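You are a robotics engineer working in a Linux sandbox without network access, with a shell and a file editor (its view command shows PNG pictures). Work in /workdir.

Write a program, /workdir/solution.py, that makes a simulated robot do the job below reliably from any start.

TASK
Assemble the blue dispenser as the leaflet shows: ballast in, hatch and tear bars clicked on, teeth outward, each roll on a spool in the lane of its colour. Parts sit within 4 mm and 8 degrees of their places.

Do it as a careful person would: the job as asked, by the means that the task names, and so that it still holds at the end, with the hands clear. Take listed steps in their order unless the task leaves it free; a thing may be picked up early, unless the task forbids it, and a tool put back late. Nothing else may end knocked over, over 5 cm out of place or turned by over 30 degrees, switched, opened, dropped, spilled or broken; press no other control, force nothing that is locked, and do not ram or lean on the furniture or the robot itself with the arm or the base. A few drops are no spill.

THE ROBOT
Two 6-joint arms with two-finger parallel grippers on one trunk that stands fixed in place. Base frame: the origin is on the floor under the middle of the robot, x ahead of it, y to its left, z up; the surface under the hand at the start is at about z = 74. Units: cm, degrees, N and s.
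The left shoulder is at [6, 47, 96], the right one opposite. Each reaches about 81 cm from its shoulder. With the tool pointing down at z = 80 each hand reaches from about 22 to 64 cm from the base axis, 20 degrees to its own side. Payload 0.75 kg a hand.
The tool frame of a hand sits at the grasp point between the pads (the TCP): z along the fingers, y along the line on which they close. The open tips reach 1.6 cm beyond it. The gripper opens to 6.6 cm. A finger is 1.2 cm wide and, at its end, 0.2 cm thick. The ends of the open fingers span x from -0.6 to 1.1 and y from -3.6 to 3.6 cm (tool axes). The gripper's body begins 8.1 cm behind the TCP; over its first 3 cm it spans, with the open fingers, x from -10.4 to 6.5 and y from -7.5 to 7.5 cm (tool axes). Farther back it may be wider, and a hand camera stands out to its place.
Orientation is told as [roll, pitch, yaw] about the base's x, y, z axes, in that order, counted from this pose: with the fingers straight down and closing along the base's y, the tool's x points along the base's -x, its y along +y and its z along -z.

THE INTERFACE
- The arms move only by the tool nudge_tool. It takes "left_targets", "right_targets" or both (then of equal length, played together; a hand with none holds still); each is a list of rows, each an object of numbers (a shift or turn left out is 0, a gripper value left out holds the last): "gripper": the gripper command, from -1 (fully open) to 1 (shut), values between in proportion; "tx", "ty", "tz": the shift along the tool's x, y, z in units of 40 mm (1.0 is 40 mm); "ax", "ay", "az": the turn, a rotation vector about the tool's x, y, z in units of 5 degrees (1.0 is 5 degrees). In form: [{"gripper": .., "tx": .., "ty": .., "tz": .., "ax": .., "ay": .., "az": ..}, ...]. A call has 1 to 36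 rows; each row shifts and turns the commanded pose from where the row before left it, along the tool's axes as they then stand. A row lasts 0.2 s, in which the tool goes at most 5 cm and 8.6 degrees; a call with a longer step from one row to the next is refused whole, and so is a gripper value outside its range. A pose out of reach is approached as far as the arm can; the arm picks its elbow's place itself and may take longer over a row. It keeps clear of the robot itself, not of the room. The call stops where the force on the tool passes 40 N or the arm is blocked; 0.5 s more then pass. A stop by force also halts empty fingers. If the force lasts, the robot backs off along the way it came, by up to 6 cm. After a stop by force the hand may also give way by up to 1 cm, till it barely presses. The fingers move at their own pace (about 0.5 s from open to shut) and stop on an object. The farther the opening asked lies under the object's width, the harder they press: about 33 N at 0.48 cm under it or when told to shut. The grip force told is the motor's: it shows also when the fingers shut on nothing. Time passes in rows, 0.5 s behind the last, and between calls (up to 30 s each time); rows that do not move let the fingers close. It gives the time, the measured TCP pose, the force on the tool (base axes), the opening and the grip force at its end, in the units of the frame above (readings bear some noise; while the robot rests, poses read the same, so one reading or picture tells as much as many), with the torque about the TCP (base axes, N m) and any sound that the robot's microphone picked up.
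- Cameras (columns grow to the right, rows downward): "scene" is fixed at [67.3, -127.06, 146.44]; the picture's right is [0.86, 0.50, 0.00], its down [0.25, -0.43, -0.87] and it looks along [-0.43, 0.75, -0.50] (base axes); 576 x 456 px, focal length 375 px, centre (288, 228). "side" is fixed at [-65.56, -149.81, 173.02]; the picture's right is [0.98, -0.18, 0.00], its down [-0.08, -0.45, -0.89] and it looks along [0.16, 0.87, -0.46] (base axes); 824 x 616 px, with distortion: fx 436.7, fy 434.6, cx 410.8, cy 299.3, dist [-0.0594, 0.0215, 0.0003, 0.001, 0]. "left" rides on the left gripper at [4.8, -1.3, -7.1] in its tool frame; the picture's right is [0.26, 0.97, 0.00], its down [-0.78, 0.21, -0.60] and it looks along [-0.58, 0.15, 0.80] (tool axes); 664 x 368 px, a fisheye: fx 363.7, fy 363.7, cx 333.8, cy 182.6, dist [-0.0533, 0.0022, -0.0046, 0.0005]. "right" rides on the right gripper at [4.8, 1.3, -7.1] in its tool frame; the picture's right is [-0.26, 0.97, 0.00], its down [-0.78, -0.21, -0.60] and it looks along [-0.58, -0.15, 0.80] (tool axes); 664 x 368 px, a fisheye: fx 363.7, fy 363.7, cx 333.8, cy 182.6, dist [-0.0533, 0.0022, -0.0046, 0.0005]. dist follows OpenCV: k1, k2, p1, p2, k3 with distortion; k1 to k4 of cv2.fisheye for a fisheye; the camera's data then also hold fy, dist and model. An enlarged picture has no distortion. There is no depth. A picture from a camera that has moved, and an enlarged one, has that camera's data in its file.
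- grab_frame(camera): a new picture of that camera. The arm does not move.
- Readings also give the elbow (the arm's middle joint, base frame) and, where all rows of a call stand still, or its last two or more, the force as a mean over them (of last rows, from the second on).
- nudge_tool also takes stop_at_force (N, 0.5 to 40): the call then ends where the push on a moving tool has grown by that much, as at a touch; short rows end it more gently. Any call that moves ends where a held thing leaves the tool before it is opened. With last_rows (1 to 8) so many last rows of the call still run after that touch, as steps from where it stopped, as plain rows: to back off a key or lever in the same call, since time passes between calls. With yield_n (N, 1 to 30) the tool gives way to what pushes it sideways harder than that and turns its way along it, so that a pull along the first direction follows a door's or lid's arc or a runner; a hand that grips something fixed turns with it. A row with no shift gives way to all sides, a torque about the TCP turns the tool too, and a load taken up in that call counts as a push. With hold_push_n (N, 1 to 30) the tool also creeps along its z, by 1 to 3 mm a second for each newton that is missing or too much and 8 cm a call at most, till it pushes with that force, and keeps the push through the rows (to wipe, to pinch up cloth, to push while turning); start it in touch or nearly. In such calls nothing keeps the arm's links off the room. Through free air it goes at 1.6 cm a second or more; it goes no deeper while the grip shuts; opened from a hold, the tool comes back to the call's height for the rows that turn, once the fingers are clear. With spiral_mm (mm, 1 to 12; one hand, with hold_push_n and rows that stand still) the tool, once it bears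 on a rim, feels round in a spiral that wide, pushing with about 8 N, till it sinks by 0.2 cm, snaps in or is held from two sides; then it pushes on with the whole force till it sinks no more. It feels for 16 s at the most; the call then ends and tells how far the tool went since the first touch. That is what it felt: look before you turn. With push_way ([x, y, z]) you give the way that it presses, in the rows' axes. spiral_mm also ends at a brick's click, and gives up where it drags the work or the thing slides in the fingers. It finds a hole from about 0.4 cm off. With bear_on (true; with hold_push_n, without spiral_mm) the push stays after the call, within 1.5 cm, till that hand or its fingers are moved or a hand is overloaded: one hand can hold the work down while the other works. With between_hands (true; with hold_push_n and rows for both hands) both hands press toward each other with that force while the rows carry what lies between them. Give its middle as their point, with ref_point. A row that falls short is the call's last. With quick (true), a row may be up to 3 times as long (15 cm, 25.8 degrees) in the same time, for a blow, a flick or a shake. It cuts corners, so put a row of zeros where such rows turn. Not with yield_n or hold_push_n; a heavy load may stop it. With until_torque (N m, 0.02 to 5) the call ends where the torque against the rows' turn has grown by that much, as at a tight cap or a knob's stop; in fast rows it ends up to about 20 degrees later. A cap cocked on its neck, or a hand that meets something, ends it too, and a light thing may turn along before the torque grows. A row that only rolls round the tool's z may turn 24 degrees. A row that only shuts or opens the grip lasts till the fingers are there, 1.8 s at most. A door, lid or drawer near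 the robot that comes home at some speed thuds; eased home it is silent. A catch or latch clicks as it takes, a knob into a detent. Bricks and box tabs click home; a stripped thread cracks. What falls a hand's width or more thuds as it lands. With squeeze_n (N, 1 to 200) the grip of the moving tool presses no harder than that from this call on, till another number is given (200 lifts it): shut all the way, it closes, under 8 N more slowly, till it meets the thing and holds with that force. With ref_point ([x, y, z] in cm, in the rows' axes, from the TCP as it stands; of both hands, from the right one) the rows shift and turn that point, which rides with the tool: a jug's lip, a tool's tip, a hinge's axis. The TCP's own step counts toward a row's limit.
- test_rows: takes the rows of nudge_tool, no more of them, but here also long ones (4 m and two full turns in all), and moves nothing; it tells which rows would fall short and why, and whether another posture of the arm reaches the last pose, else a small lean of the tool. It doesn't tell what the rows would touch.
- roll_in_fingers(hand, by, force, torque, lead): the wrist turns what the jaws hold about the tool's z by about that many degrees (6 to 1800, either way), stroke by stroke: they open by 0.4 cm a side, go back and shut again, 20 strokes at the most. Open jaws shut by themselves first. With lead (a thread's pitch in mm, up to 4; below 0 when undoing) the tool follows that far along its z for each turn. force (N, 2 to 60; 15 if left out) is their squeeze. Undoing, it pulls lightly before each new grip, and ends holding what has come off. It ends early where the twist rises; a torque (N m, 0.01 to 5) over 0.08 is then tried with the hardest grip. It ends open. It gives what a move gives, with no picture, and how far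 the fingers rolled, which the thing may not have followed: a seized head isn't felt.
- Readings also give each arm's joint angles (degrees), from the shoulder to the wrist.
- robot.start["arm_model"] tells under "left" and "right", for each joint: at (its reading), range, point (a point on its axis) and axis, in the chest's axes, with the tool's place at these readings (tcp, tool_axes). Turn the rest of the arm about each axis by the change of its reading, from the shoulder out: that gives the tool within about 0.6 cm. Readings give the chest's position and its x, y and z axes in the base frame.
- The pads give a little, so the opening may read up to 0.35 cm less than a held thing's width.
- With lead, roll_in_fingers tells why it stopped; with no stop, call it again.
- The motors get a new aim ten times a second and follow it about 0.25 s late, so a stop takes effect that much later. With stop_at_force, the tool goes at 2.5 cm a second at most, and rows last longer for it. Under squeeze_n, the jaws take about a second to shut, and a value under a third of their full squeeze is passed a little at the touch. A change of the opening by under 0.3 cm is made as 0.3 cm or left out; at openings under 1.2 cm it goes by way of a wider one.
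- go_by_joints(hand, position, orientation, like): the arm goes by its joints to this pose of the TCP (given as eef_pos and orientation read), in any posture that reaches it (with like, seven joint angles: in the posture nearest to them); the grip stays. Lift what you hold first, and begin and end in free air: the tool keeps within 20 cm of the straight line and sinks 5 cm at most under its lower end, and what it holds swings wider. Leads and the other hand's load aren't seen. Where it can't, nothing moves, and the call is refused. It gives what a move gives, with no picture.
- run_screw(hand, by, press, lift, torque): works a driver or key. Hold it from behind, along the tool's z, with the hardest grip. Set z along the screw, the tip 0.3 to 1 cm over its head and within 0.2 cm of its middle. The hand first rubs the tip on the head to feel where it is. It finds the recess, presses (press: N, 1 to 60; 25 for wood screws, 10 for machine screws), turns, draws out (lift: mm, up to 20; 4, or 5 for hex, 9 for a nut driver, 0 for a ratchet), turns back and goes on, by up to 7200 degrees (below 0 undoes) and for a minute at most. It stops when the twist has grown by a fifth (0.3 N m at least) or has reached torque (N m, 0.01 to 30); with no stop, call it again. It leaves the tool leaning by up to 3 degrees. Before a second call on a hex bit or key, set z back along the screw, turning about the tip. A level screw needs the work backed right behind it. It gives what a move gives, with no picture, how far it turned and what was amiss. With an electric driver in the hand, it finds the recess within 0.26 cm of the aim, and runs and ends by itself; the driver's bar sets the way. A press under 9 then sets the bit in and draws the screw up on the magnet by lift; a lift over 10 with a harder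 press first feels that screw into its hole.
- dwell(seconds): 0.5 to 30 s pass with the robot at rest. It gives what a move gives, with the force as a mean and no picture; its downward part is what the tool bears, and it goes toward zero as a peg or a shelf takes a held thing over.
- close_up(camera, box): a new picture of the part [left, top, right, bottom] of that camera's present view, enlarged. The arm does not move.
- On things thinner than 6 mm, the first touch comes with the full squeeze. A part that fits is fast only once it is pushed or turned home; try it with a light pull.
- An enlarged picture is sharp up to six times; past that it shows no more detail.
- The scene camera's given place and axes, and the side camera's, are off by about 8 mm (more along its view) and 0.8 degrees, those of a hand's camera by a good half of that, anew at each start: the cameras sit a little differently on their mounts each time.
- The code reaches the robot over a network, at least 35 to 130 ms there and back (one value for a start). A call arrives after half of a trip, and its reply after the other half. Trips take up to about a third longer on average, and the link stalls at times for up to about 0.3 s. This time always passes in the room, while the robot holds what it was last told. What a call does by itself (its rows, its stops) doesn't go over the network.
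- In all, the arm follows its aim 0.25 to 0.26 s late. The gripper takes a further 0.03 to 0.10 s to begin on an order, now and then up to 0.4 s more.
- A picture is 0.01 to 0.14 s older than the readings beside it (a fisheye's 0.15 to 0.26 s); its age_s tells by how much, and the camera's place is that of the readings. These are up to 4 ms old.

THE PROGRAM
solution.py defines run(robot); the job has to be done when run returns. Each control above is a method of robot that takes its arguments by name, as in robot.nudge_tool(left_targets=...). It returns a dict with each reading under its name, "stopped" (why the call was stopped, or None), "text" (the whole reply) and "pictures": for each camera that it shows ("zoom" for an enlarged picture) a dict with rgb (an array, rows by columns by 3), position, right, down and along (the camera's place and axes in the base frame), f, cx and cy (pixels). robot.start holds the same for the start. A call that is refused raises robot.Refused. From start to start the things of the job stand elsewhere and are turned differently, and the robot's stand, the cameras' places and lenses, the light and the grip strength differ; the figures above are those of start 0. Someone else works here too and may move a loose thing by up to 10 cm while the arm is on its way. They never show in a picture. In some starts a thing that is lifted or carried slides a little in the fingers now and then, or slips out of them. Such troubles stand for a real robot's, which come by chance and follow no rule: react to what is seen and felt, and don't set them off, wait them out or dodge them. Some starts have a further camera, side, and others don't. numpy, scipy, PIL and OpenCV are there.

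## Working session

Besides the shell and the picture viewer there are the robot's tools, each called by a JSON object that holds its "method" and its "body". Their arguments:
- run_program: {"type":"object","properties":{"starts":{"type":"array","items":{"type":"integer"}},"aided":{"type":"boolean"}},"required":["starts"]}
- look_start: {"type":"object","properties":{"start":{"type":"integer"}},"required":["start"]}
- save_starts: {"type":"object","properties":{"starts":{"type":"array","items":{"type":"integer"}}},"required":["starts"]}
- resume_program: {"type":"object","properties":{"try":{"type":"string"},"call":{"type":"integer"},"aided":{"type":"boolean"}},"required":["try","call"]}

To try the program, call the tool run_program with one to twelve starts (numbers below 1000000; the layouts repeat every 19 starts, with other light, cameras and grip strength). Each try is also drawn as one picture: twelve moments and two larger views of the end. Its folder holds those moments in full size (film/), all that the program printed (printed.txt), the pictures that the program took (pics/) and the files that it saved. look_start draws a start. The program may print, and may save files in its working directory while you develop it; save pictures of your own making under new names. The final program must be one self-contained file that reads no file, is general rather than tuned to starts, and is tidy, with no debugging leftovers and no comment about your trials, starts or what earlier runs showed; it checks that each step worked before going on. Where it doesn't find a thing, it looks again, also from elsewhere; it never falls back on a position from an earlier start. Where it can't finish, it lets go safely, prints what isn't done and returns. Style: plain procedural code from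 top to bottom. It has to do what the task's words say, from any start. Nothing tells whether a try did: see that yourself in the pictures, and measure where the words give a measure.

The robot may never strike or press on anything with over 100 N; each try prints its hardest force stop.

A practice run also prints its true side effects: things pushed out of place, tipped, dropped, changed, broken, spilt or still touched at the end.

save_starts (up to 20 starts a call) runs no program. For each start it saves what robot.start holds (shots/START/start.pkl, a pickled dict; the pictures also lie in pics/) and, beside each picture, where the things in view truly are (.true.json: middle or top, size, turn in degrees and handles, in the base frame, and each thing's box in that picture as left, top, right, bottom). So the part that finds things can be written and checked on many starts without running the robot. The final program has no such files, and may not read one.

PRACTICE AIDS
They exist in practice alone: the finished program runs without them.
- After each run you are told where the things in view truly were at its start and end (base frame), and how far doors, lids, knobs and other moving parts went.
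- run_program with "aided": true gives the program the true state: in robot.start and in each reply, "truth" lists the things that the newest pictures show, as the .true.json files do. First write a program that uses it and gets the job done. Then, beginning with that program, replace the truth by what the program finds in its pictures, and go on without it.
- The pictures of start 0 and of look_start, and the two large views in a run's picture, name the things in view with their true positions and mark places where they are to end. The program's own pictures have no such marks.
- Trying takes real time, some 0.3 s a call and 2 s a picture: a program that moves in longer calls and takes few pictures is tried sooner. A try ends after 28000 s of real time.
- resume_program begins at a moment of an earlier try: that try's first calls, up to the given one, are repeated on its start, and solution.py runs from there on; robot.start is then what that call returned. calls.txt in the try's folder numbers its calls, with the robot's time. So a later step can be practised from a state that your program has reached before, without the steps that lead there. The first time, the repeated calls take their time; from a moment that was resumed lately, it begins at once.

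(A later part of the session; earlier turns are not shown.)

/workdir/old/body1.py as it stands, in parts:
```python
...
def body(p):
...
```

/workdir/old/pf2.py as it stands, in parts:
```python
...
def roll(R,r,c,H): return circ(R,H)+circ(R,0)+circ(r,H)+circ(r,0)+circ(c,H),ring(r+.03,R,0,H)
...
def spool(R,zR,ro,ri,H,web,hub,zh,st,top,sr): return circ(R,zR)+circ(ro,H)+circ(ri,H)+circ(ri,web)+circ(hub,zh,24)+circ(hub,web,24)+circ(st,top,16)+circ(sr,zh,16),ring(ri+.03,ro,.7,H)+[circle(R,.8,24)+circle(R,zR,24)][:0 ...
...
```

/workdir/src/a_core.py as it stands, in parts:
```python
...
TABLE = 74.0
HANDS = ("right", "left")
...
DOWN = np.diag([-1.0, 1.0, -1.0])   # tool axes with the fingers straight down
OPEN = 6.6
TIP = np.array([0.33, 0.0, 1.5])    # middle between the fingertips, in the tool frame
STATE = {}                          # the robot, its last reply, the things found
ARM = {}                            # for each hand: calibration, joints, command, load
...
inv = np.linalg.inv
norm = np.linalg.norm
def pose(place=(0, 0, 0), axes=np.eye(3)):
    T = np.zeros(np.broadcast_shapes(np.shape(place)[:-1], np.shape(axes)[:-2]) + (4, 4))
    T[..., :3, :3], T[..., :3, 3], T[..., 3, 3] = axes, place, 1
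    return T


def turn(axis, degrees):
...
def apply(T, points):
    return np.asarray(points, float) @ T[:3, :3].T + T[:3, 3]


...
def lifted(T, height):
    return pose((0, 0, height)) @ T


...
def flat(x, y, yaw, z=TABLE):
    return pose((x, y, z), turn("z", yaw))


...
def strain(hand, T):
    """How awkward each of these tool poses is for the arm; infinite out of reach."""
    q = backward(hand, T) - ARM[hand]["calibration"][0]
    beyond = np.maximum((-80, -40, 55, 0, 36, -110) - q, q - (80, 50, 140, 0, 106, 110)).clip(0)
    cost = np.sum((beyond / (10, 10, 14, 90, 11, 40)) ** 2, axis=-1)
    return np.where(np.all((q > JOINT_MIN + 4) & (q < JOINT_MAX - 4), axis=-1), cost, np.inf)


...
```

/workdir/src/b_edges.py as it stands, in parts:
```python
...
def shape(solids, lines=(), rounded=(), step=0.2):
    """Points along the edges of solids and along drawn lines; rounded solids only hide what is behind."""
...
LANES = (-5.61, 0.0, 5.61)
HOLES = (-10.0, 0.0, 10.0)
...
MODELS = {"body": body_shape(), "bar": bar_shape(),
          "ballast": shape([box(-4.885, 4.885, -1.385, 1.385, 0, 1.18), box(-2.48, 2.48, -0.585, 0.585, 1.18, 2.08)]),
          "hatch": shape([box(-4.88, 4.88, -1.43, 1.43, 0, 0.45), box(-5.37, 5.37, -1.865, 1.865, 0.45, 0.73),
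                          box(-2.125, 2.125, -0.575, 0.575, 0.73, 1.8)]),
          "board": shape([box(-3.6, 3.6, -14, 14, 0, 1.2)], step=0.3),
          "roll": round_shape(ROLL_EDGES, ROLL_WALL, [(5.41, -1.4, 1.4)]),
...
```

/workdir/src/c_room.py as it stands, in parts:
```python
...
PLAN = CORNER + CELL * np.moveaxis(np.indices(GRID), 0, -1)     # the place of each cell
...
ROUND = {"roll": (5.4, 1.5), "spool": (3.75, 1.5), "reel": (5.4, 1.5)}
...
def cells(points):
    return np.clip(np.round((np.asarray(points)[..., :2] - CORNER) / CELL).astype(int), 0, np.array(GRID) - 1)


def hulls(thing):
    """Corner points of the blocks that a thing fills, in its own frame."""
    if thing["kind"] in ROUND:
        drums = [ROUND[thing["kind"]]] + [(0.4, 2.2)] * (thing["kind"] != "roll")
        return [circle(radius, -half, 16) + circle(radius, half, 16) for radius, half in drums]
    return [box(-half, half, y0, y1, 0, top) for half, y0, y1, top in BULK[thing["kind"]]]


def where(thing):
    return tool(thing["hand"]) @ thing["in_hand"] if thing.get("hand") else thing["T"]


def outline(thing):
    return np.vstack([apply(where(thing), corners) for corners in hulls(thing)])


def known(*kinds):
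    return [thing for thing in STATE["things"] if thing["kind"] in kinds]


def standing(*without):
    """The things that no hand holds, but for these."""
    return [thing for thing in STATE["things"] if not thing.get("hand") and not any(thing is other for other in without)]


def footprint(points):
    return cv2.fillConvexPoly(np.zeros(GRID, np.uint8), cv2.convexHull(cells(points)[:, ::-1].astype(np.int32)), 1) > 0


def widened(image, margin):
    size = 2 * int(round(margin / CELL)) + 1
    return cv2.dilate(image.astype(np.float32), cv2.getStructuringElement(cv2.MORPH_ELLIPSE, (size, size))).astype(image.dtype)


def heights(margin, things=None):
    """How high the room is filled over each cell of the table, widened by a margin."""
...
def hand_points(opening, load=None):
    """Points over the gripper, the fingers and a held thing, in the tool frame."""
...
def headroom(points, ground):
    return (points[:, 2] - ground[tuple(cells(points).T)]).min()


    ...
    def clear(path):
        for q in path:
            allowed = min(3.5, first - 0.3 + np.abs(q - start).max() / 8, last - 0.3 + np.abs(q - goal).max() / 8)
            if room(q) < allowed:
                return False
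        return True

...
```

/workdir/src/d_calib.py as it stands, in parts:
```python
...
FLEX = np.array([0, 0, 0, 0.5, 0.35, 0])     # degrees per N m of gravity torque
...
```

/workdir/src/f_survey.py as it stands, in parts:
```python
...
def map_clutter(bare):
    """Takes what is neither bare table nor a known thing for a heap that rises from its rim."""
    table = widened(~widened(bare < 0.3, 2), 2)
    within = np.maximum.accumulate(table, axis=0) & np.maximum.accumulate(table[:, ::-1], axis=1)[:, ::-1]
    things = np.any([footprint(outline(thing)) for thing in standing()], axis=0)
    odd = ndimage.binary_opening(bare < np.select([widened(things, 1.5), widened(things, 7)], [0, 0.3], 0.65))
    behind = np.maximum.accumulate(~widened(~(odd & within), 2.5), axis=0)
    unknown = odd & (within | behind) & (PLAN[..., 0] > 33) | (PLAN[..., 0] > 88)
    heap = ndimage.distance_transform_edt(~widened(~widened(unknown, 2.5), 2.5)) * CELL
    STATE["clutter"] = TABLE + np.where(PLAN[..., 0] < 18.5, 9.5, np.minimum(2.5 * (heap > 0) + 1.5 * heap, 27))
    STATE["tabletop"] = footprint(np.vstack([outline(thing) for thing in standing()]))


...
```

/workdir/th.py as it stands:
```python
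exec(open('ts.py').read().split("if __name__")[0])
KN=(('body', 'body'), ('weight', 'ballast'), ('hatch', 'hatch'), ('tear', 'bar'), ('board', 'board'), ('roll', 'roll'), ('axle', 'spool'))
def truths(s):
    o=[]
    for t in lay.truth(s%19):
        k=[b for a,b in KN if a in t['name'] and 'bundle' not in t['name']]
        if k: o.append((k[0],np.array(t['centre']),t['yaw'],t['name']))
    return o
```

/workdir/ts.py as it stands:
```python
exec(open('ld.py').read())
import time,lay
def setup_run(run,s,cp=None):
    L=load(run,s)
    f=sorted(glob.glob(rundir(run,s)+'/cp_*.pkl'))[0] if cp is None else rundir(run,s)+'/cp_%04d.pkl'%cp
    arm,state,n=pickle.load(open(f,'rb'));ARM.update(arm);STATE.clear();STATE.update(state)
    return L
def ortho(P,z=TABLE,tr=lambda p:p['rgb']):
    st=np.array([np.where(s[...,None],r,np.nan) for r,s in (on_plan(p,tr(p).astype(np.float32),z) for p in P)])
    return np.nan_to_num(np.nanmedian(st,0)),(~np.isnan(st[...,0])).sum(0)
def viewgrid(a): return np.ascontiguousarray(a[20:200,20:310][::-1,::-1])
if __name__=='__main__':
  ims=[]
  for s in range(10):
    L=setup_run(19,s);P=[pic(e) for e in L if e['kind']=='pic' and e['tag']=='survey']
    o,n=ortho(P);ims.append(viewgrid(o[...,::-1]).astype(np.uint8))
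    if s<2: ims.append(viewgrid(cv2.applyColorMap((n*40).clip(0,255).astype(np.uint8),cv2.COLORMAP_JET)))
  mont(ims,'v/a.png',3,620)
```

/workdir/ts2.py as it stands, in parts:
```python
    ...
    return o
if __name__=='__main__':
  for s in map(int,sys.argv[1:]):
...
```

View /workdir/v/a.png

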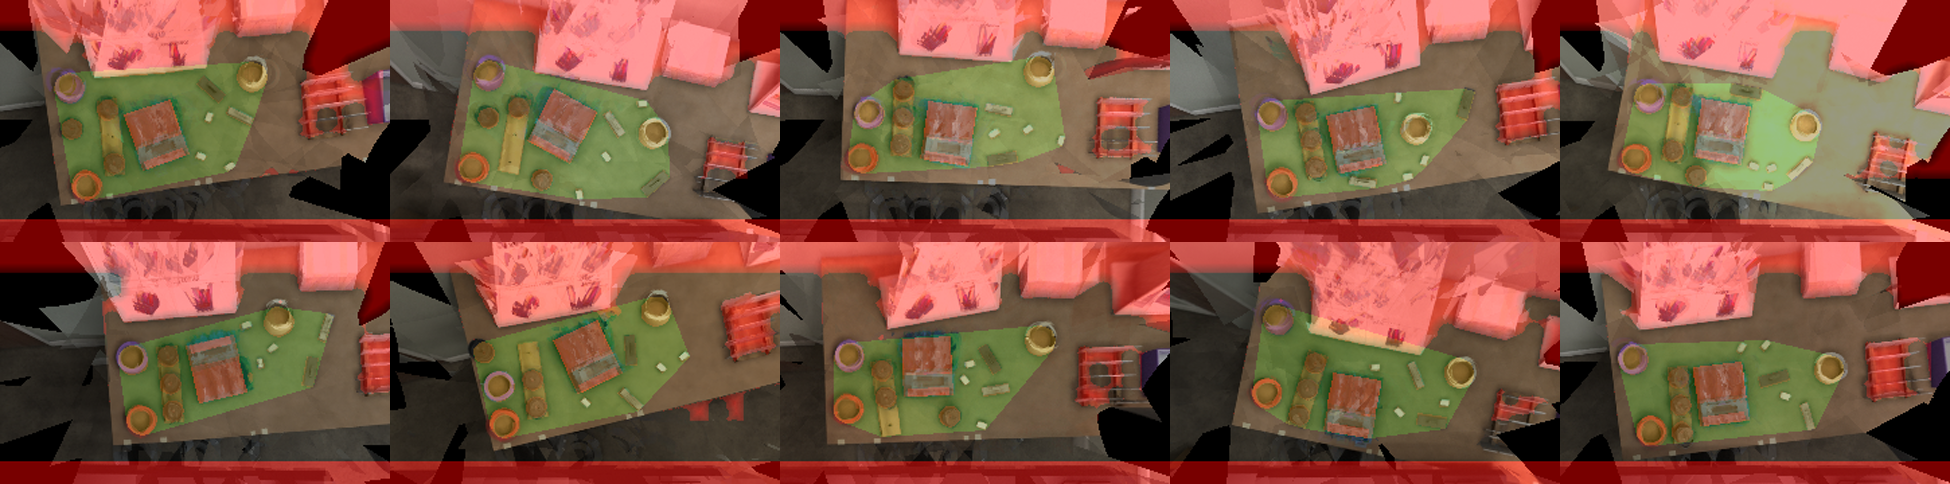

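```bash
cd /workdir && cat > src/g_plan.py <<'EOF'


# ---------------------------------------------------------------- choosing grasps

TILTS = (0, 14, -14, 26, -26, 36, -36, 44, -44, 50, -50)


def grasp(tip, axes, width, opening, cost, out=(0, 0, 1)):
    """A way to hold a thing, in its frame: the tool's pose, the width there, the opening to come with, the way out."""
    return dict(G=pose(np.asarray(tip) - axes @ TIP, axes), width=width, opening=opening, cost=cost, out=np.array(out))


def grasps_from_above(kind):
    """Grasps for a thing that stands upright; each may lean about the line on which the fingers close."""
    places = {"ballast": [(0, 1.35, 0, 1.15, 3.0, 0), (0, 1.35, 90, 4.95, OPEN, 3)],
              "hatch": [(0, 0.92, 0, 1.15, 3.0, 0), (0, 0.92, 90, 4.25, 6.0, 3)],
              "bar": [(0, 0.3, 90, 3.35, 5.0, 0), (-0.2, 0.45, 0, 2.0, 3.8, 12)],
              "spool": [(0, 0.5, 0, 1.6, 3.2, 0)], "roll": [(4.615, 0.4, 0, 1.5, 3.4, 0)], "reel": [(4.355, 0.42, 0, 2.0, 3.4, 0)]}
    result = []
    for (y, z, yaw, width, opening, cost), tilt, flip in itertools.product(places[kind], TILTS, (0, 180)):
        axes = turn("z", yaw + flip) @ DOWN @ turn("y", tilt)
        tip = np.r_[0.55 * (y > 4) * axes[:2, 2] + (0, y), z + 0.5 * abs(np.sin(np.radians(tilt)))]
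        result.append(grasp(tip, axes, width, opening, cost + (tilt / 25) ** 2))
    return result


def grasps_across_faces():
    """Grasps over both faces of a roll and the rim of its spool."""
    leans = [(turn("z", skew) @ turn("x", 90) @ turn("z", flip), (skew / 10) ** 2) for skew in (0, 12, -12, 24, -24) for flip in (0, 180)]
    return [grasp((0, 3.15, 0), axes, 3.0, OPEN, cost, -axes[:, 2]) for axes, cost in leans]


def alike(kind, T):
    """The poses in which a thing looks the same as at T."""
    angles = range(0, 360, 10) if kind in ROUND else (0,) if kind == "bar" else (0, 180)
    return np.array([T @ flat(0, 0, angle, 0) for angle in angles])


def distances(thing, points):
    """How near each point comes to a thing's solids; below zero inside."""
    local = apply(inv(thing["T"]), points)
    corners = np.vstack(hulls(thing))
    near = np.all((local > corners.min(0) - 2) & (local < corners.max(0) + 2), axis=1)
    result = np.full(len(points), 2.0)
    if near.any():
        result[near] = np.min([(local[near] @ own[:, :3].T + own[:, 3]).max(1) for own in MODELS[thing["kind"]]["planes"]], axis=0)
    return result


def crowding(T, opening, things, ground):
    """How tight the room is round a hand at T; infinite where it would touch something."""
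    own = hand_points(opening)
    points, margin = apply(T, own), 0.07 * (TIP[2] - own[:, 2])
    if headroom(points - np.outer(margin, (0, 0, 1)), ground) < 0.1:
        return np.inf
    room = min([1.0] + [(distances(thing, points) - margin).min() for thing in things])
    return np.inf if room < 0.08 else 0.3 / room - 0.3


def effort(hand, poses):
    """The strain of coming down to these poses from above."""
    return np.maximum(strain(hand, poses), strain(hand, lifted(poses, 4.5)))


def options_for(holds, poses, things, extra=None, hands=HANDS):
    """For each hand and grasp that works at one of a thing's poses: (cost, hand, grasp, the index of the pose)."""
    ground, result = heights(0.5, ()), []
    for hand, hold in itertools.product(hands, holds):
        opening = hold["opening"] if extra is None else min(OPEN, hold["width"] + extra)
        costs, best = effort(hand, poses @ hold["G"]) + hold["cost"] / 2, (np.inf,)
        for i in np.argsort(costs):
            if costs[i] >= best[0]:
                break
            cost = costs[i] + crowding(poses[i] @ hold["G"], opening, things, ground)
            best = (cost, hand, hold, i) if cost < best[0] else best
        result += [best] * (len(best) > 1)
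    return sorted(result, key=lambda option: option[0])


def free_spots(thing):
    """Poses in which a thing can be put down on the table, by place and turn."""
    free = STATE["tabletop"] & (heights(1.5, standing(thing)) <= TABLE)
    places = PLAN[::4, ::4][free[::4, ::4]]
    turns = np.array([flat(0, 0, yaw) @ RESTS[thing["kind"]][0] for yaw in range(0, 360, 15)])
    spots = pose(np.c_[places, np.zeros(len(places))])[:, None] @ turns
    corners = np.array(hulls(thing)[0])
    rim = np.vstack([(corners + np.roll(corners, shift, axis=0)) / 2 for shift in (0, 4)] + [corners / 2])
    points = np.moveaxis(spots[..., :2, :3] @ rim.T + spots[..., :2, 3:], -2, -1)
    return spots, free[tuple(np.moveaxis(cells(points), -1, 0))].all(-1)


def stopover(thing, picks, places):
    """Where to put a thing down between one of the picks and one of the grasps that can place it."""
    spots, free = free_spots(thing)
    things, ground = standing(thing), heights(0.5, ())
    first, second = (np.array([np.where(free, cost + hold["cost"] / 2 + effort(hand, spots @ hold["G"]), np.inf)
                               for cost, hand, hold, _ in options]) for options in (picks, places))
    then = np.broadcast_to(second.min(0).argmin(1)[:, None] if thing["kind"] in ROUND else np.arange(free.shape[1]), free.shape)
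    near = widened(heights(0, things) > TABLE, 8)[tuple(cells(spots[:, 0, :2, 3]).T)]
    totals = first.min(0) + np.take_along_axis(second.min(0), then, 1).clip(None, 60) + 2 * near[:, None]
    totals += 0.03 * norm(spots[..., :2, 3] - (32, 0), axis=-1)
    best = (np.inf, None, None)
    for i, j in zip(*np.unravel_index(np.argsort(totals, axis=None)[:600], totals.shape)):
        if totals[i, j] >= best[0]:
            break
        pick, place = picks[first[:, i, j].argmin()], places[second[:, i, then[i, j]].argmin()]
        cost = totals[i, j] + crowding(spots[i, j] @ pick[2]["G"], pick[2]["opening"], things, ground) \
            + crowding(spots[i, then[i, j]] @ place[2]["G"], place[2]["opening"], things, ground)
        best = (cost, pick, spots[i, j]) if cost < best[0] else best
    return best


def held_grasp(thing):
    """The grasp in which a thing is held, as last measured."""
    return dict(thing["hold"], G=inv(thing["in_hand"]), cost=0)


def plan(thing, goals, things, extra):
    """The next pick for a thing, and either the index of the goal that it reaches or a spot to put the thing down on."""
    holds = grasps_from_above(thing["kind"])
    places = options_for(holds, goals, things, extra)
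    if thing.get("hand"):
        picks = [(0, thing["hand"], held_grasp(thing), None)]
        direct = [(place[0], picks[0], place[3]) for place in options_for([picks[0][2]], goals, things, extra, [thing["hand"]])]
    else:
        picks = options_for(holds, alike(thing["kind"], thing["T"]), standing(thing))
        direct = [(pick[0] + place[0], pick, place[3]) for pick in picks for place in places
                  if pick[1] == place[1] and pick[2] is place[2]]
    cost, pick, goal = min(direct, key=lambda option: option[0], default=(np.inf, None, None))
    if cost > 14 and picks and places:
        detour, other_pick, spot = stopover(thing, picks, places)
        if detour + (16 if thing.get("hand") else 8) < cost:
            return detour + 8, other_pick, None, spot
    return cost, pick, goal, None
EOF
cat > off2.py <<'EOF'
exec(open('th.py').read())
def setup(s):
    STATE.clear();STATE.update(things=[],random=np.random.default_rng(0))
    for h in HANDS: ARM[h]=dict(calibration=np.array([np.zeros(6),FLEX,np.zeros(6)]),holds=None,opening=6.6,q=np.array([0,0,90,0,90,0.]))
    seen=[]
    for k,c,yaw,name in truths(s):
        z=c[2] if k in ROUND else 74.13 if k=='body' else 74
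        t=dict(kind=k,T=flat(c[0],c[1],yaw,z),name=name)
        if k=='bar': t['T']=t['T']@pose((0,.3,0))
        if k=='roll': t['lane']=['cream','purple','red'].index(name.split()[0])
        STATE['things'].append(t)
    STATE['clutter']=TABLE+np.where(PLAN[...,0]<18.5,9.5,0.)
    STATE['tabletop']=footprint(np.vstack([outline(t) for t in standing()]))
def tl(o): return '%s%d/%d'%(o[1][0],round(np.degrees(np.arccos(min(1,abs(o[2]['G'][2,2]))))),round(o[2]['width']*10))
def sim(t,goals,things,extra):
    out=[]
    for _ in range(4):
        c,pick,g,spot=plan(t,goals,things,extra)
        if pick is None:
            H=grasps_from_above(t['kind']);return ' '.join(out)+' NONE(picks %d places %d)'%(len(options_for(H,alike(t['kind'],t['T']),standing(t))),len(options_for(H,goals,things,extra)))
        out.append('%.0f:%s'%(c,tl(pick)))
        if spot is None: t['T']=goals[g];return ' '.join(out)
        t['T']=spot;out.append('>[%d,%d]'%tuple(spot[:2,3]))
    return 'LOOP'
if __name__=='__main__':
  for s in map(int,sys.argv[1:]):
    t0=time.time();setup(s);body=known('body')[0];B=body['T'];o=[]
    t=known('ballast')[0];o.append('W '+sim(t,alike('ballast',B@pose((0,-5.36,2.3))),standing(t),.4));t['T']=B@pose((0,-5.36,1.05))
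    t=known('hatch')[0];o.append('H '+sim(t,alike('hatch',B@pose((0,-5.36,3.34))),standing(t),.6))
    left=list(LANES)
    for t in sorted(known('bar'),key=lambda t:t['T'][0,3]):
        G=np.array([B@pose((x,-9.525,6.99)) for x in left]);o.append('B '+sim(t,G,standing(t),.8));left.pop(int(norm(G[:,:3,3]-t['T'][:3,3],axis=1).argmin()))
    board=known('board')[0]
    for t in sorted(known('roll'),key=lambda t:t['lane']):
        S=[x for x in known('spool') if x['T'][2,3]>76.5]
        if not S:
            sp=known('spool')[0];G=np.vstack([alike('spool',board['T']@pose((0,y,2.7))) for y in HOLES]);o.append('S '+sim(sp,G,standing(sp),1));S=[sp]
        G=np.vstack([alike('roll',lifted(x['T'],1.3)) for x in S]);o.append('R '+sim(t,G,standing(t),1.5))
        sp=min(S,key=lambda x:norm(x['T'][:2,3]-t['T'][:2,3]));STATE['things']=standing(t,sp)
    print(s,'%.0fs'%(time.time()-t0),' | '.join(o),flush=True)
EOF
python3 off2.py 0 1 2 3 4 5 6 7 8 9 > o1.txt 2>e1.txt & python3 off2.py 10 11 12 13 14 15 16 17 18 > o2.txt 2>e2.txt; wait; cat o1.txt o2.txt; tail -5 e1.txt e2.txt
```

```text
0 5s W 2:r14/12 | H 15:r36/12 >[48,-25] 2:r14/12 | B 2:r14/34 | B 1:r0/34 | B 3:r0/34 | R 7:r44/15 | R 2:l14/15 | S 1:l0/16 | R 2:l0/15
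1 7s W 2:r14/12 | H 2:r14/12 | B 1:r0/34 | B 11:r0/34 >[28,-9] 2:l14/34 | B 14:r14/20 | R 12:r0/15 >[32,-13] 3:l26/15 | S 1:l0/16 | R 5:l36/15 | S 1:l0/16 | R 2:l0/15
2 22s W 2:r14/12 | H 1:r14/12 | B 1:r0/34 | B 2:r0/34 | B 14:r0/34 >[40,-19] 5:r36/34 | R LOOP | R 2:l0/15 | R 4:l26/15
3 4s W 2:r14/12 | H 1:r0/12 | B 1:r0/34 | B 1:r0/34 | B 4:r26/34 | R 2:r0/15 | R 2:l0/15 | R 2:l14/15
4 8s W 2:r26/12 | H  NONE(picks 0 places 24) | B 1:r0/34 | B 2:r26/34 | B 14:r26/34 >[32,-13] 3:l26/34 | R 16:r0/15 >[36,-17] 6:l44/15 | R 3:l26/15 | S 1:l0/16 | R 2:l0/15
5 7s W 3:r26/12 | H 2:r14/12 | B 2:r14/34 | B 13:r0/34 >[56,-37] 2:r26/34 | B 16:r26/34 >[56,-41] 2:r26/34 | R 3:r26/15 | R 2:l14/15 | R 4:r26/15
6 6s W 1:r0/12 | H 1:r14/12 | B 2:r14/34 | B 1:r0/34 | B 2:r0/34 | R 4:r36/15 | R 2:l0/15 | S 1:l14/16 | R 2:l0/15
7 12s W 13:r14/12 >[34,5] 2:l14/12 | H 13:r14/12 >[34,5] 1:l14/12 | B 2:r14/34 | B 13:r14/34 >[32,3] 1:l0/34 | B 13:r14/34 >[32,3] 1:l14/34 | R 15:r0/15 >[42,-13] 5:l36/15 | R 2:l0/15 | S 1:l14/16 | R 2:l0/15
8 7s W 1:r0/12 | H 1:r14/12 | B 1:r0/34 | B 1:r0/34 | B 2:r0/34 | R 3:r26/15 | R 5:l36/15 | R 2:l14/15
9 12s W 1:r0/12 | H 1:r0/12 | B 1:r0/34 | B  NONE(picks 0 places 63) | B 12:r26/34 >[42,-19] 1:r14/34 | R 3:r26/15 | R 2:l0/15 | R 2:l0/15
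10 12s W 3:r26/12 | H 3:r26/12 | B 2:r0/34 | B 12:r14/34 >[34,-7] 3:r26/34 | B 15:r36/20 | R 6:r44/15 | R 2:l0/15 | S 1:l0/16 | R 2:l0/15
11 12s W 1:r14/12 | H 3:r14/12 | B 3:r0/34 | B 12:r0/34 >[34,-23] 2:r26/34 | B 14:r0/34 >[52,-25] 5:r36/34 | R 3:r26/15 | R 2:l0/15 | S 19:r36/16 >[36,-23] 6:r44/16 | R 2:l0/15
12 4s W 1:r0/12 | H  NONE(picks 0 places 20) | B 1:r0/34 | B 1:r14/34 | B 1:r0/34 | R 2:r0/15 | R 3:l26/15 | S 1:r14/16 | R 2:l0/15
13 18s W 2:r14/12 | H 1:r14/12 | B 1:r0/34 | B 3:r0/34 | B 2:r14/34 | R LOOP | R 3:l14/15 | R 3:l14/15
14 11s W 11:r0/12 >[32,-9] 2:l26/12 | H 2:l14/12 | B 2:r14/34 | B 1:l0/34 | B 18:r26/20 | R 10:r0/15 >[34,-1] 2:l0/15 | R 2:l0/15 | R 2:l14/15
15 4s W 1:r0/12 | H  NONE(picks 0 places 24) | B 1:r0/34 | B 1:r14/34 | B 3:r26/34 | R 5:r26/15 | R 4:l26/15 | S 1:l0/16 | R 2:l0/15
16 5s W 1:r0/12 | H 1:r0/12 | B 2:r14/34 | B 1:r0/34 | B 2:r14/34 | R 4:r36/15 | R 2:l14/15 | R 3:l14/15
17 7s W 18:r36/50 >[58,-25] 2:r14/12 | H  NONE(picks 0 places 18) | B 1:r0/34 | B 2:r14/34 | B 7:r44/34 | R 4:r26/15 | R 2:l0/15 | R 2:l0/15
18 11s W 2:r14/12 | H 1:r14/12 | B 1:r0/34 | B 1:r14/34 | B 12:r0/34 >[28,-13] 3:l26/34 | R 13:r0/15 >[30,-15] 3:l26/15 | R 2:l0/15 | R 2:l0/15tail: option used in invalid context -- 5
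```

```bash
cd /workdir && ls && wc -l src/*.py && cat src/a_core.py
```

```text
build.sh
cp.py
dev.py
e1.txt
e2.txt
exp.py
lay.py
lay2.py
ld.py
mkcp.py
mont.py
o1.txt
o2.txt
off1.py
off2.py
old
pfit.py
pics
pv.py
runs
shots
solution.py
src
start0
t.py
t3.py
tc.py
th.py
ts.py
ts2.py
ts3.py
ts4.py
v
x3.py
x4.py
x6.py
xa.py
  252 src/a_core.py
  281 src/b_edges.py
  148 src/c_room.py
  142 src/d_calib.py
   23 src/e_look.py
  152 src/f_survey.py
  134 src/g_plan.py
 1132 total
"""Assembles the three-lane tape dispenser with two arms and their hand cameras. Units: cm, degrees, N."""
import itertools

import cv2
import numpy as np
from scipy import ndimage
from scipy.optimize import least_squares
from scipy.spatial import ConvexHull, cKDTree
from scipy.spatial.transform import Rotation

TABLE = 74.0
HANDS = ("right", "left")
OTHER = {"right": "left", "left": "right"}
DOWN = np.diag([-1.0, 1.0, -1.0])   # tool axes with the fingers straight down
OPEN = 6.6
TIP = np.array([0.33, 0.0, 1.5])    # middle between the fingertips, in the tool frame

STATE = {}                          # the robot, its last reply, the things found
ARM = {}                            # for each hand: calibration, joints, command, load


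class Trouble(Exception):
    """A step that did not work."""


# ---------------------------------------------------------------- poses

inv = np.linalg.inv
norm = np.linalg.norm


def pose(place=(0, 0, 0), axes=np.eye(3)):
    T = np.zeros(np.broadcast_shapes(np.shape(place)[:-1], np.shape(axes)[:-2]) + (4, 4))
    T[..., :3, :3], T[..., :3, 3], T[..., 3, 3] = axes, place, 1
    return T


def turn(axis, degrees):
    c, s = np.cos(np.radians(degrees)), np.sin(np.radians(degrees))
    if axis == "x":
        return np.array([[1, 0, 0], [0, c, -s], [0, s, c]])
    if axis == "y":
        return np.array([[c, 0, s], [0, 1, 0], [-s, 0, c]])
    return np.array([[c, -s, 0], [s, c, 0], [0, 0, 1]])


def apply(T, points):
    return np.asarray(points, float) @ T[:3, :3].T + T[:3, 3]


def from_six(six):
    return pose(six[:3], Rotation.from_rotvec(np.radians(six[3:6])).as_matrix())


def to_six(T):
    return np.r_[T[:3, 3], Rotation.from_matrix(T[:3, :3]).as_rotvec(degrees=True)]


def lifted(T, height):
    return pose((0, 0, height)) @ T


def turned(T, degrees):
    """The pose turned about the upright line through its own origin."""
    return pose(T[:3, 3], turn("z", degrees) @ T[:3, :3])


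def heading(vector):
    return np.degrees(np.arctan2(vector[1], vector[0]))


def flat(x, y, yaw, z=TABLE):
    return pose((x, y, z), turn("z", yaw))


def gap(A, B):
    """Distance and angle between two poses."""
    six = to_six(inv(A) @ B)
    return norm(six[:3]), norm(six[3:])


def straight(A, B, step=1.0):
    six = to_six(inv(A) @ B)
    count = max(1, int(np.ceil(max(norm(six[:3]) / step, norm(six[3:]) / (2 * step)))))
    return [A @ from_six(six * i / count) for i in range(1, count + 1)]


# ---------------------------------------------------------------- the arms' kinematics

SHOULDER = {"left": np.array([6.0, 47.0, 96.0]), "right": np.array([6.0, -47.0, 96.0])}
AXES = "zyyzyz"
LINKS = np.array([[0, 0, 0], [5.955, 0, 30], [0, 0, 30], [0, 0, 0], [0, 0, 19.97], [0, 0, 0]])
LINK_MASS = np.array([0, 0.79, 0.32, 0.41, 0.115, 0.55])
LINK_MIDDLE = np.array([[0, 0, 0], [2, 0, 20], [0, 0, 10.5], [0, 0, -5], [0, 0, 4.7], [-1, 0, -8]])
JOINT_MIN = np.array([-100, -60, 24, -150, 12, -168])
JOINT_MAX = np.array([100, 66, 165, 150, 121, 168])


def forward(hand, q):
    """Tool pose, the joints' places and axes, and the gravity torque on each joint."""
    R, p = np.eye(3), SHOULDER[hand]
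    axes, places, middles = [], [], []
    for axis, angle, link, middle in zip(AXES, q, LINKS, LINK_MIDDLE):
        axes.append(R[:, "xyz".index(axis)])
        places.append(p)
        R = R @ turn(axis, angle)
        middles.append(p + R @ middle)
        p = p + R @ link
    axes, places = np.array(axes), np.array(places)
    mass = np.cumsum(LINK_MASS[::-1])[::-1, None]
    lever = np.cumsum((np.array(middles) * LINK_MASS[:, None])[::-1], axis=0)[::-1] - places * mass
    return pose(p, R), places, axes, 0.0981 * (axes[:, 1] * lever[:, 0] - axes[:, 0] * lever[:, 1])


def backward(hand, T):
    """Joint angles for one tool pose or many; not numbers beyond the arm's length."""
    x, y, z = np.moveaxis(T[..., :3, 3] - LINKS[4, 2] * T[..., :3, 2] - SHOULDER[hand], -1, 0)
    out, upper, fore = np.hypot(x, y), norm(LINKS[1]), LINKS[2, 2]
    cosine = (out ** 2 + z ** 2 - upper ** 2 - fore ** 2) / (2 * upper * fore)
    bend, crank = np.arccos(np.where(np.abs(cosine) < 1, cosine, np.nan)), np.arctan2(LINKS[1, 0], LINKS[1, 2])
    swing, pitch = np.arctan2(y, x), np.arctan2(out, z) - np.arctan2(fore * np.sin(bend), upper + fore * cosine) + bend
    ahead, left, up = np.moveaxis(T[..., :3, :3], (-2, -1), (0, 1))
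    radial, across = np.cos(swing) * ahead + np.sin(swing) * left, np.cos(swing) * left - np.sin(swing) * ahead
    under, along = np.cos(pitch) * radial - np.sin(pitch) * up, np.sin(pitch) * radial + np.cos(pitch) * up
    wrist = np.arctan2(across[2], under[2]), np.arccos(np.clip(along[2], -1, 1)), np.arctan2(along[1], -along[0])
    return np.degrees(np.stack([swing, pitch - bend - crank, bend + crank, *wrist], axis=-1))


def true_pose(hand, q, calibration=None):
    """Where the fingers are at these joint readings."""
    offset, flex, flange = ARM[hand]["calibration"] if calibration is None else calibration
    return forward(hand, q + offset + flex * forward(hand, q)[3])[0] @ from_six(flange)


def joints_for(hand, T):
    """The joint readings that bring the fingers to T."""
    offset, flex, flange = ARM[hand]["calibration"]
    q = backward(hand, T @ inv(from_six(flange))) - offset
    q = q - flex * forward(hand, q)[3]
    if not np.all((q > JOINT_MIN) & (q < JOINT_MAX)):
        raise Trouble("a pose is out of the %s arm's reach" % hand)
    return q


def strain(hand, T):
    """How awkward each of these tool poses is for the arm; infinite out of reach."""
    q = backward(hand, T) - ARM[hand]["calibration"][0]
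    beyond = np.maximum((-80, -40, 55, 0, 36, -110) - q, q - (80, 50, 140, 0, 106, 110)).clip(0)
    cost = np.sum((beyond / (10, 10, 14, 90, 11, 40)) ** 2, axis=-1)
    return np.where(np.all((q > JOINT_MIN + 4) & (q < JOINT_MAX - 4), axis=-1), cost, np.inf)


def tool(hand):
    return true_pose(hand, ARM[hand]["q"])


def read_pose(reply, hand):
    axes = Rotation.from_euler("xyz", reply[hand + "_orientation"], degrees=True).as_matrix() @ DOWN
    return pose(reply[hand + "_eef_pos"], axes)


def take_readings(reply):
    STATE["reply"] = reply
    for hand in HANDS:
        q = backward(hand, read_pose(reply, hand))
        if not np.isnan(q).any():
            ARM[hand]["q"] = q
        ARM[hand]["opening"] = reply[hand + "_opening"]


# ---------------------------------------------------------------- motion against the joints' friction

SLACK = np.array([0.33, 2.4, 0.75, 0.5, 0.8, 0.5])        # dead band of each joint
SAG = np.array([0.0, -0.6, 0.28, 0.0, -0.2, -0.05])       # middle of that band
STICK = np.array([0.06, 0.04, 0.1, 0.2, 0.12, 0.3])       # steps too small to be worth a joint's jump
BACK = np.array([0.8, 3.2, 1.4, 1.2, 1.6, 1.2])           # enough to get each joint moving the other way


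def send(hand, commands, opening=None, **options):
    """Plays commanded joint angles as rows of nudge_tool; returns why it stopped, or None."""
    arm = ARM[hand]
    rows, T = [], forward(hand, arm["command"])[0]
    for command in commands:
        for target in straight(T, forward(hand, command)[0], 4.2):
            six = to_six(inv(T) @ target) / [4, 4, 4, 5, 5, 5]
            rows.append(dict(zip(("tx", "ty", "tz", "ax", "ay", "az"), six.tolist())))
            T = target
    if opening is not None:
        rows[0]["gripper"] = float(np.clip(1 - opening / 3.3, -1, 1))
    arm["command"] = commands[-1]
    for first in range(0, len(rows), 35):
        reply = STATE["robot"].nudge_tool(**{hand + "_targets": rows[first:first + 35] + [{}]}, **options)
        take_readings(reply)
        if reply["stopped"]:
            forget_command(hand)
            return reply["stopped"]
    return None


def forget_command(hand):
    """After a stop or a push the command lies somewhere in the dead band."""
    ARM[hand]["command"] = ARM[hand]["q"] + SAG
    ARM[hand]["side"] = np.zeros(6)


def follow(hand, path, opening=None, **options):
    """Moves through joint readings, crossing each joint's dead band where it turns back."""
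    arm = ARM[hand]
    reached, lag, side = arm["q"].copy(), arm["command"] - arm["q"], arm["side"].copy()
    commands = []
    for q in path:
        moves = np.abs(q - reached) > STICK
        new_side = np.where(moves, np.sign(q - reached), side)
        lag = lag + (new_side - side) * SLACK / 2
        reached, side = np.where(moves, q, reached), new_side
        commands.append(reached + lag)
    arm["side"] = side
    return send(hand, commands, opening, **options)


def settle(hand, T, within=0.06, tries=10, point=TIP, way=(0, 0, -1)):
    """Backs off and comes in again along way until a point of the tool is that near; returns its miss."""
    arm = ARM[hand]
    goal, behind = joints_for(hand, T), joints_for(hand, pose(-0.5 * np.array(way)) @ T)
    side = np.where((np.abs(goal - behind) > 0.05) | (arm["side"] == 0), np.copysign(1, goal - behind), arm["side"])
    for attempt in range(tries + 1):
        miss = apply(T, point) - apply(tool(hand), point)
        across = norm(miss - way * np.array(miss @ way))
        left = max(across, abs(miss @ way) / 2.5, gap(tool(hand), T)[1] / 12)
        if left < within * (1 + attempt / tries) or attempt == tries:
            return left
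        aim = arm["command"] + (side - arm["side"]) * SLACK / 2 + (goal - arm["q"]) * (1 if attempt < 2 else 0.55)
        arm["side"] = side
        if send(hand, [aim - side * BACK * share for share in (1, 1, 0.5, 0.25, 0)]):
            return left


def slide(hand, T, opening=None, step=1.0, **options):
    """Moves the fingers along a straight line."""
    return follow(hand, [joints_for(hand, P) for P in straight(tool(hand), T, step)], opening, **options)


def joint_line(hand, a, b, step=3.0):
    distance, angle = gap(forward(hand, a)[0], forward(hand, b)[0])
    count = 1 + int(max(distance / step, angle / (2 * step), np.abs(b - a).max() / (2 * step)))
    return [a + (b - a) * i / count for i in range(1, count + 1)]


def grip(hand, opening, **options):
    send(hand, [ARM[hand]["command"]] * 4, opening, **options)
    return ARM[hand]["opening"]
```

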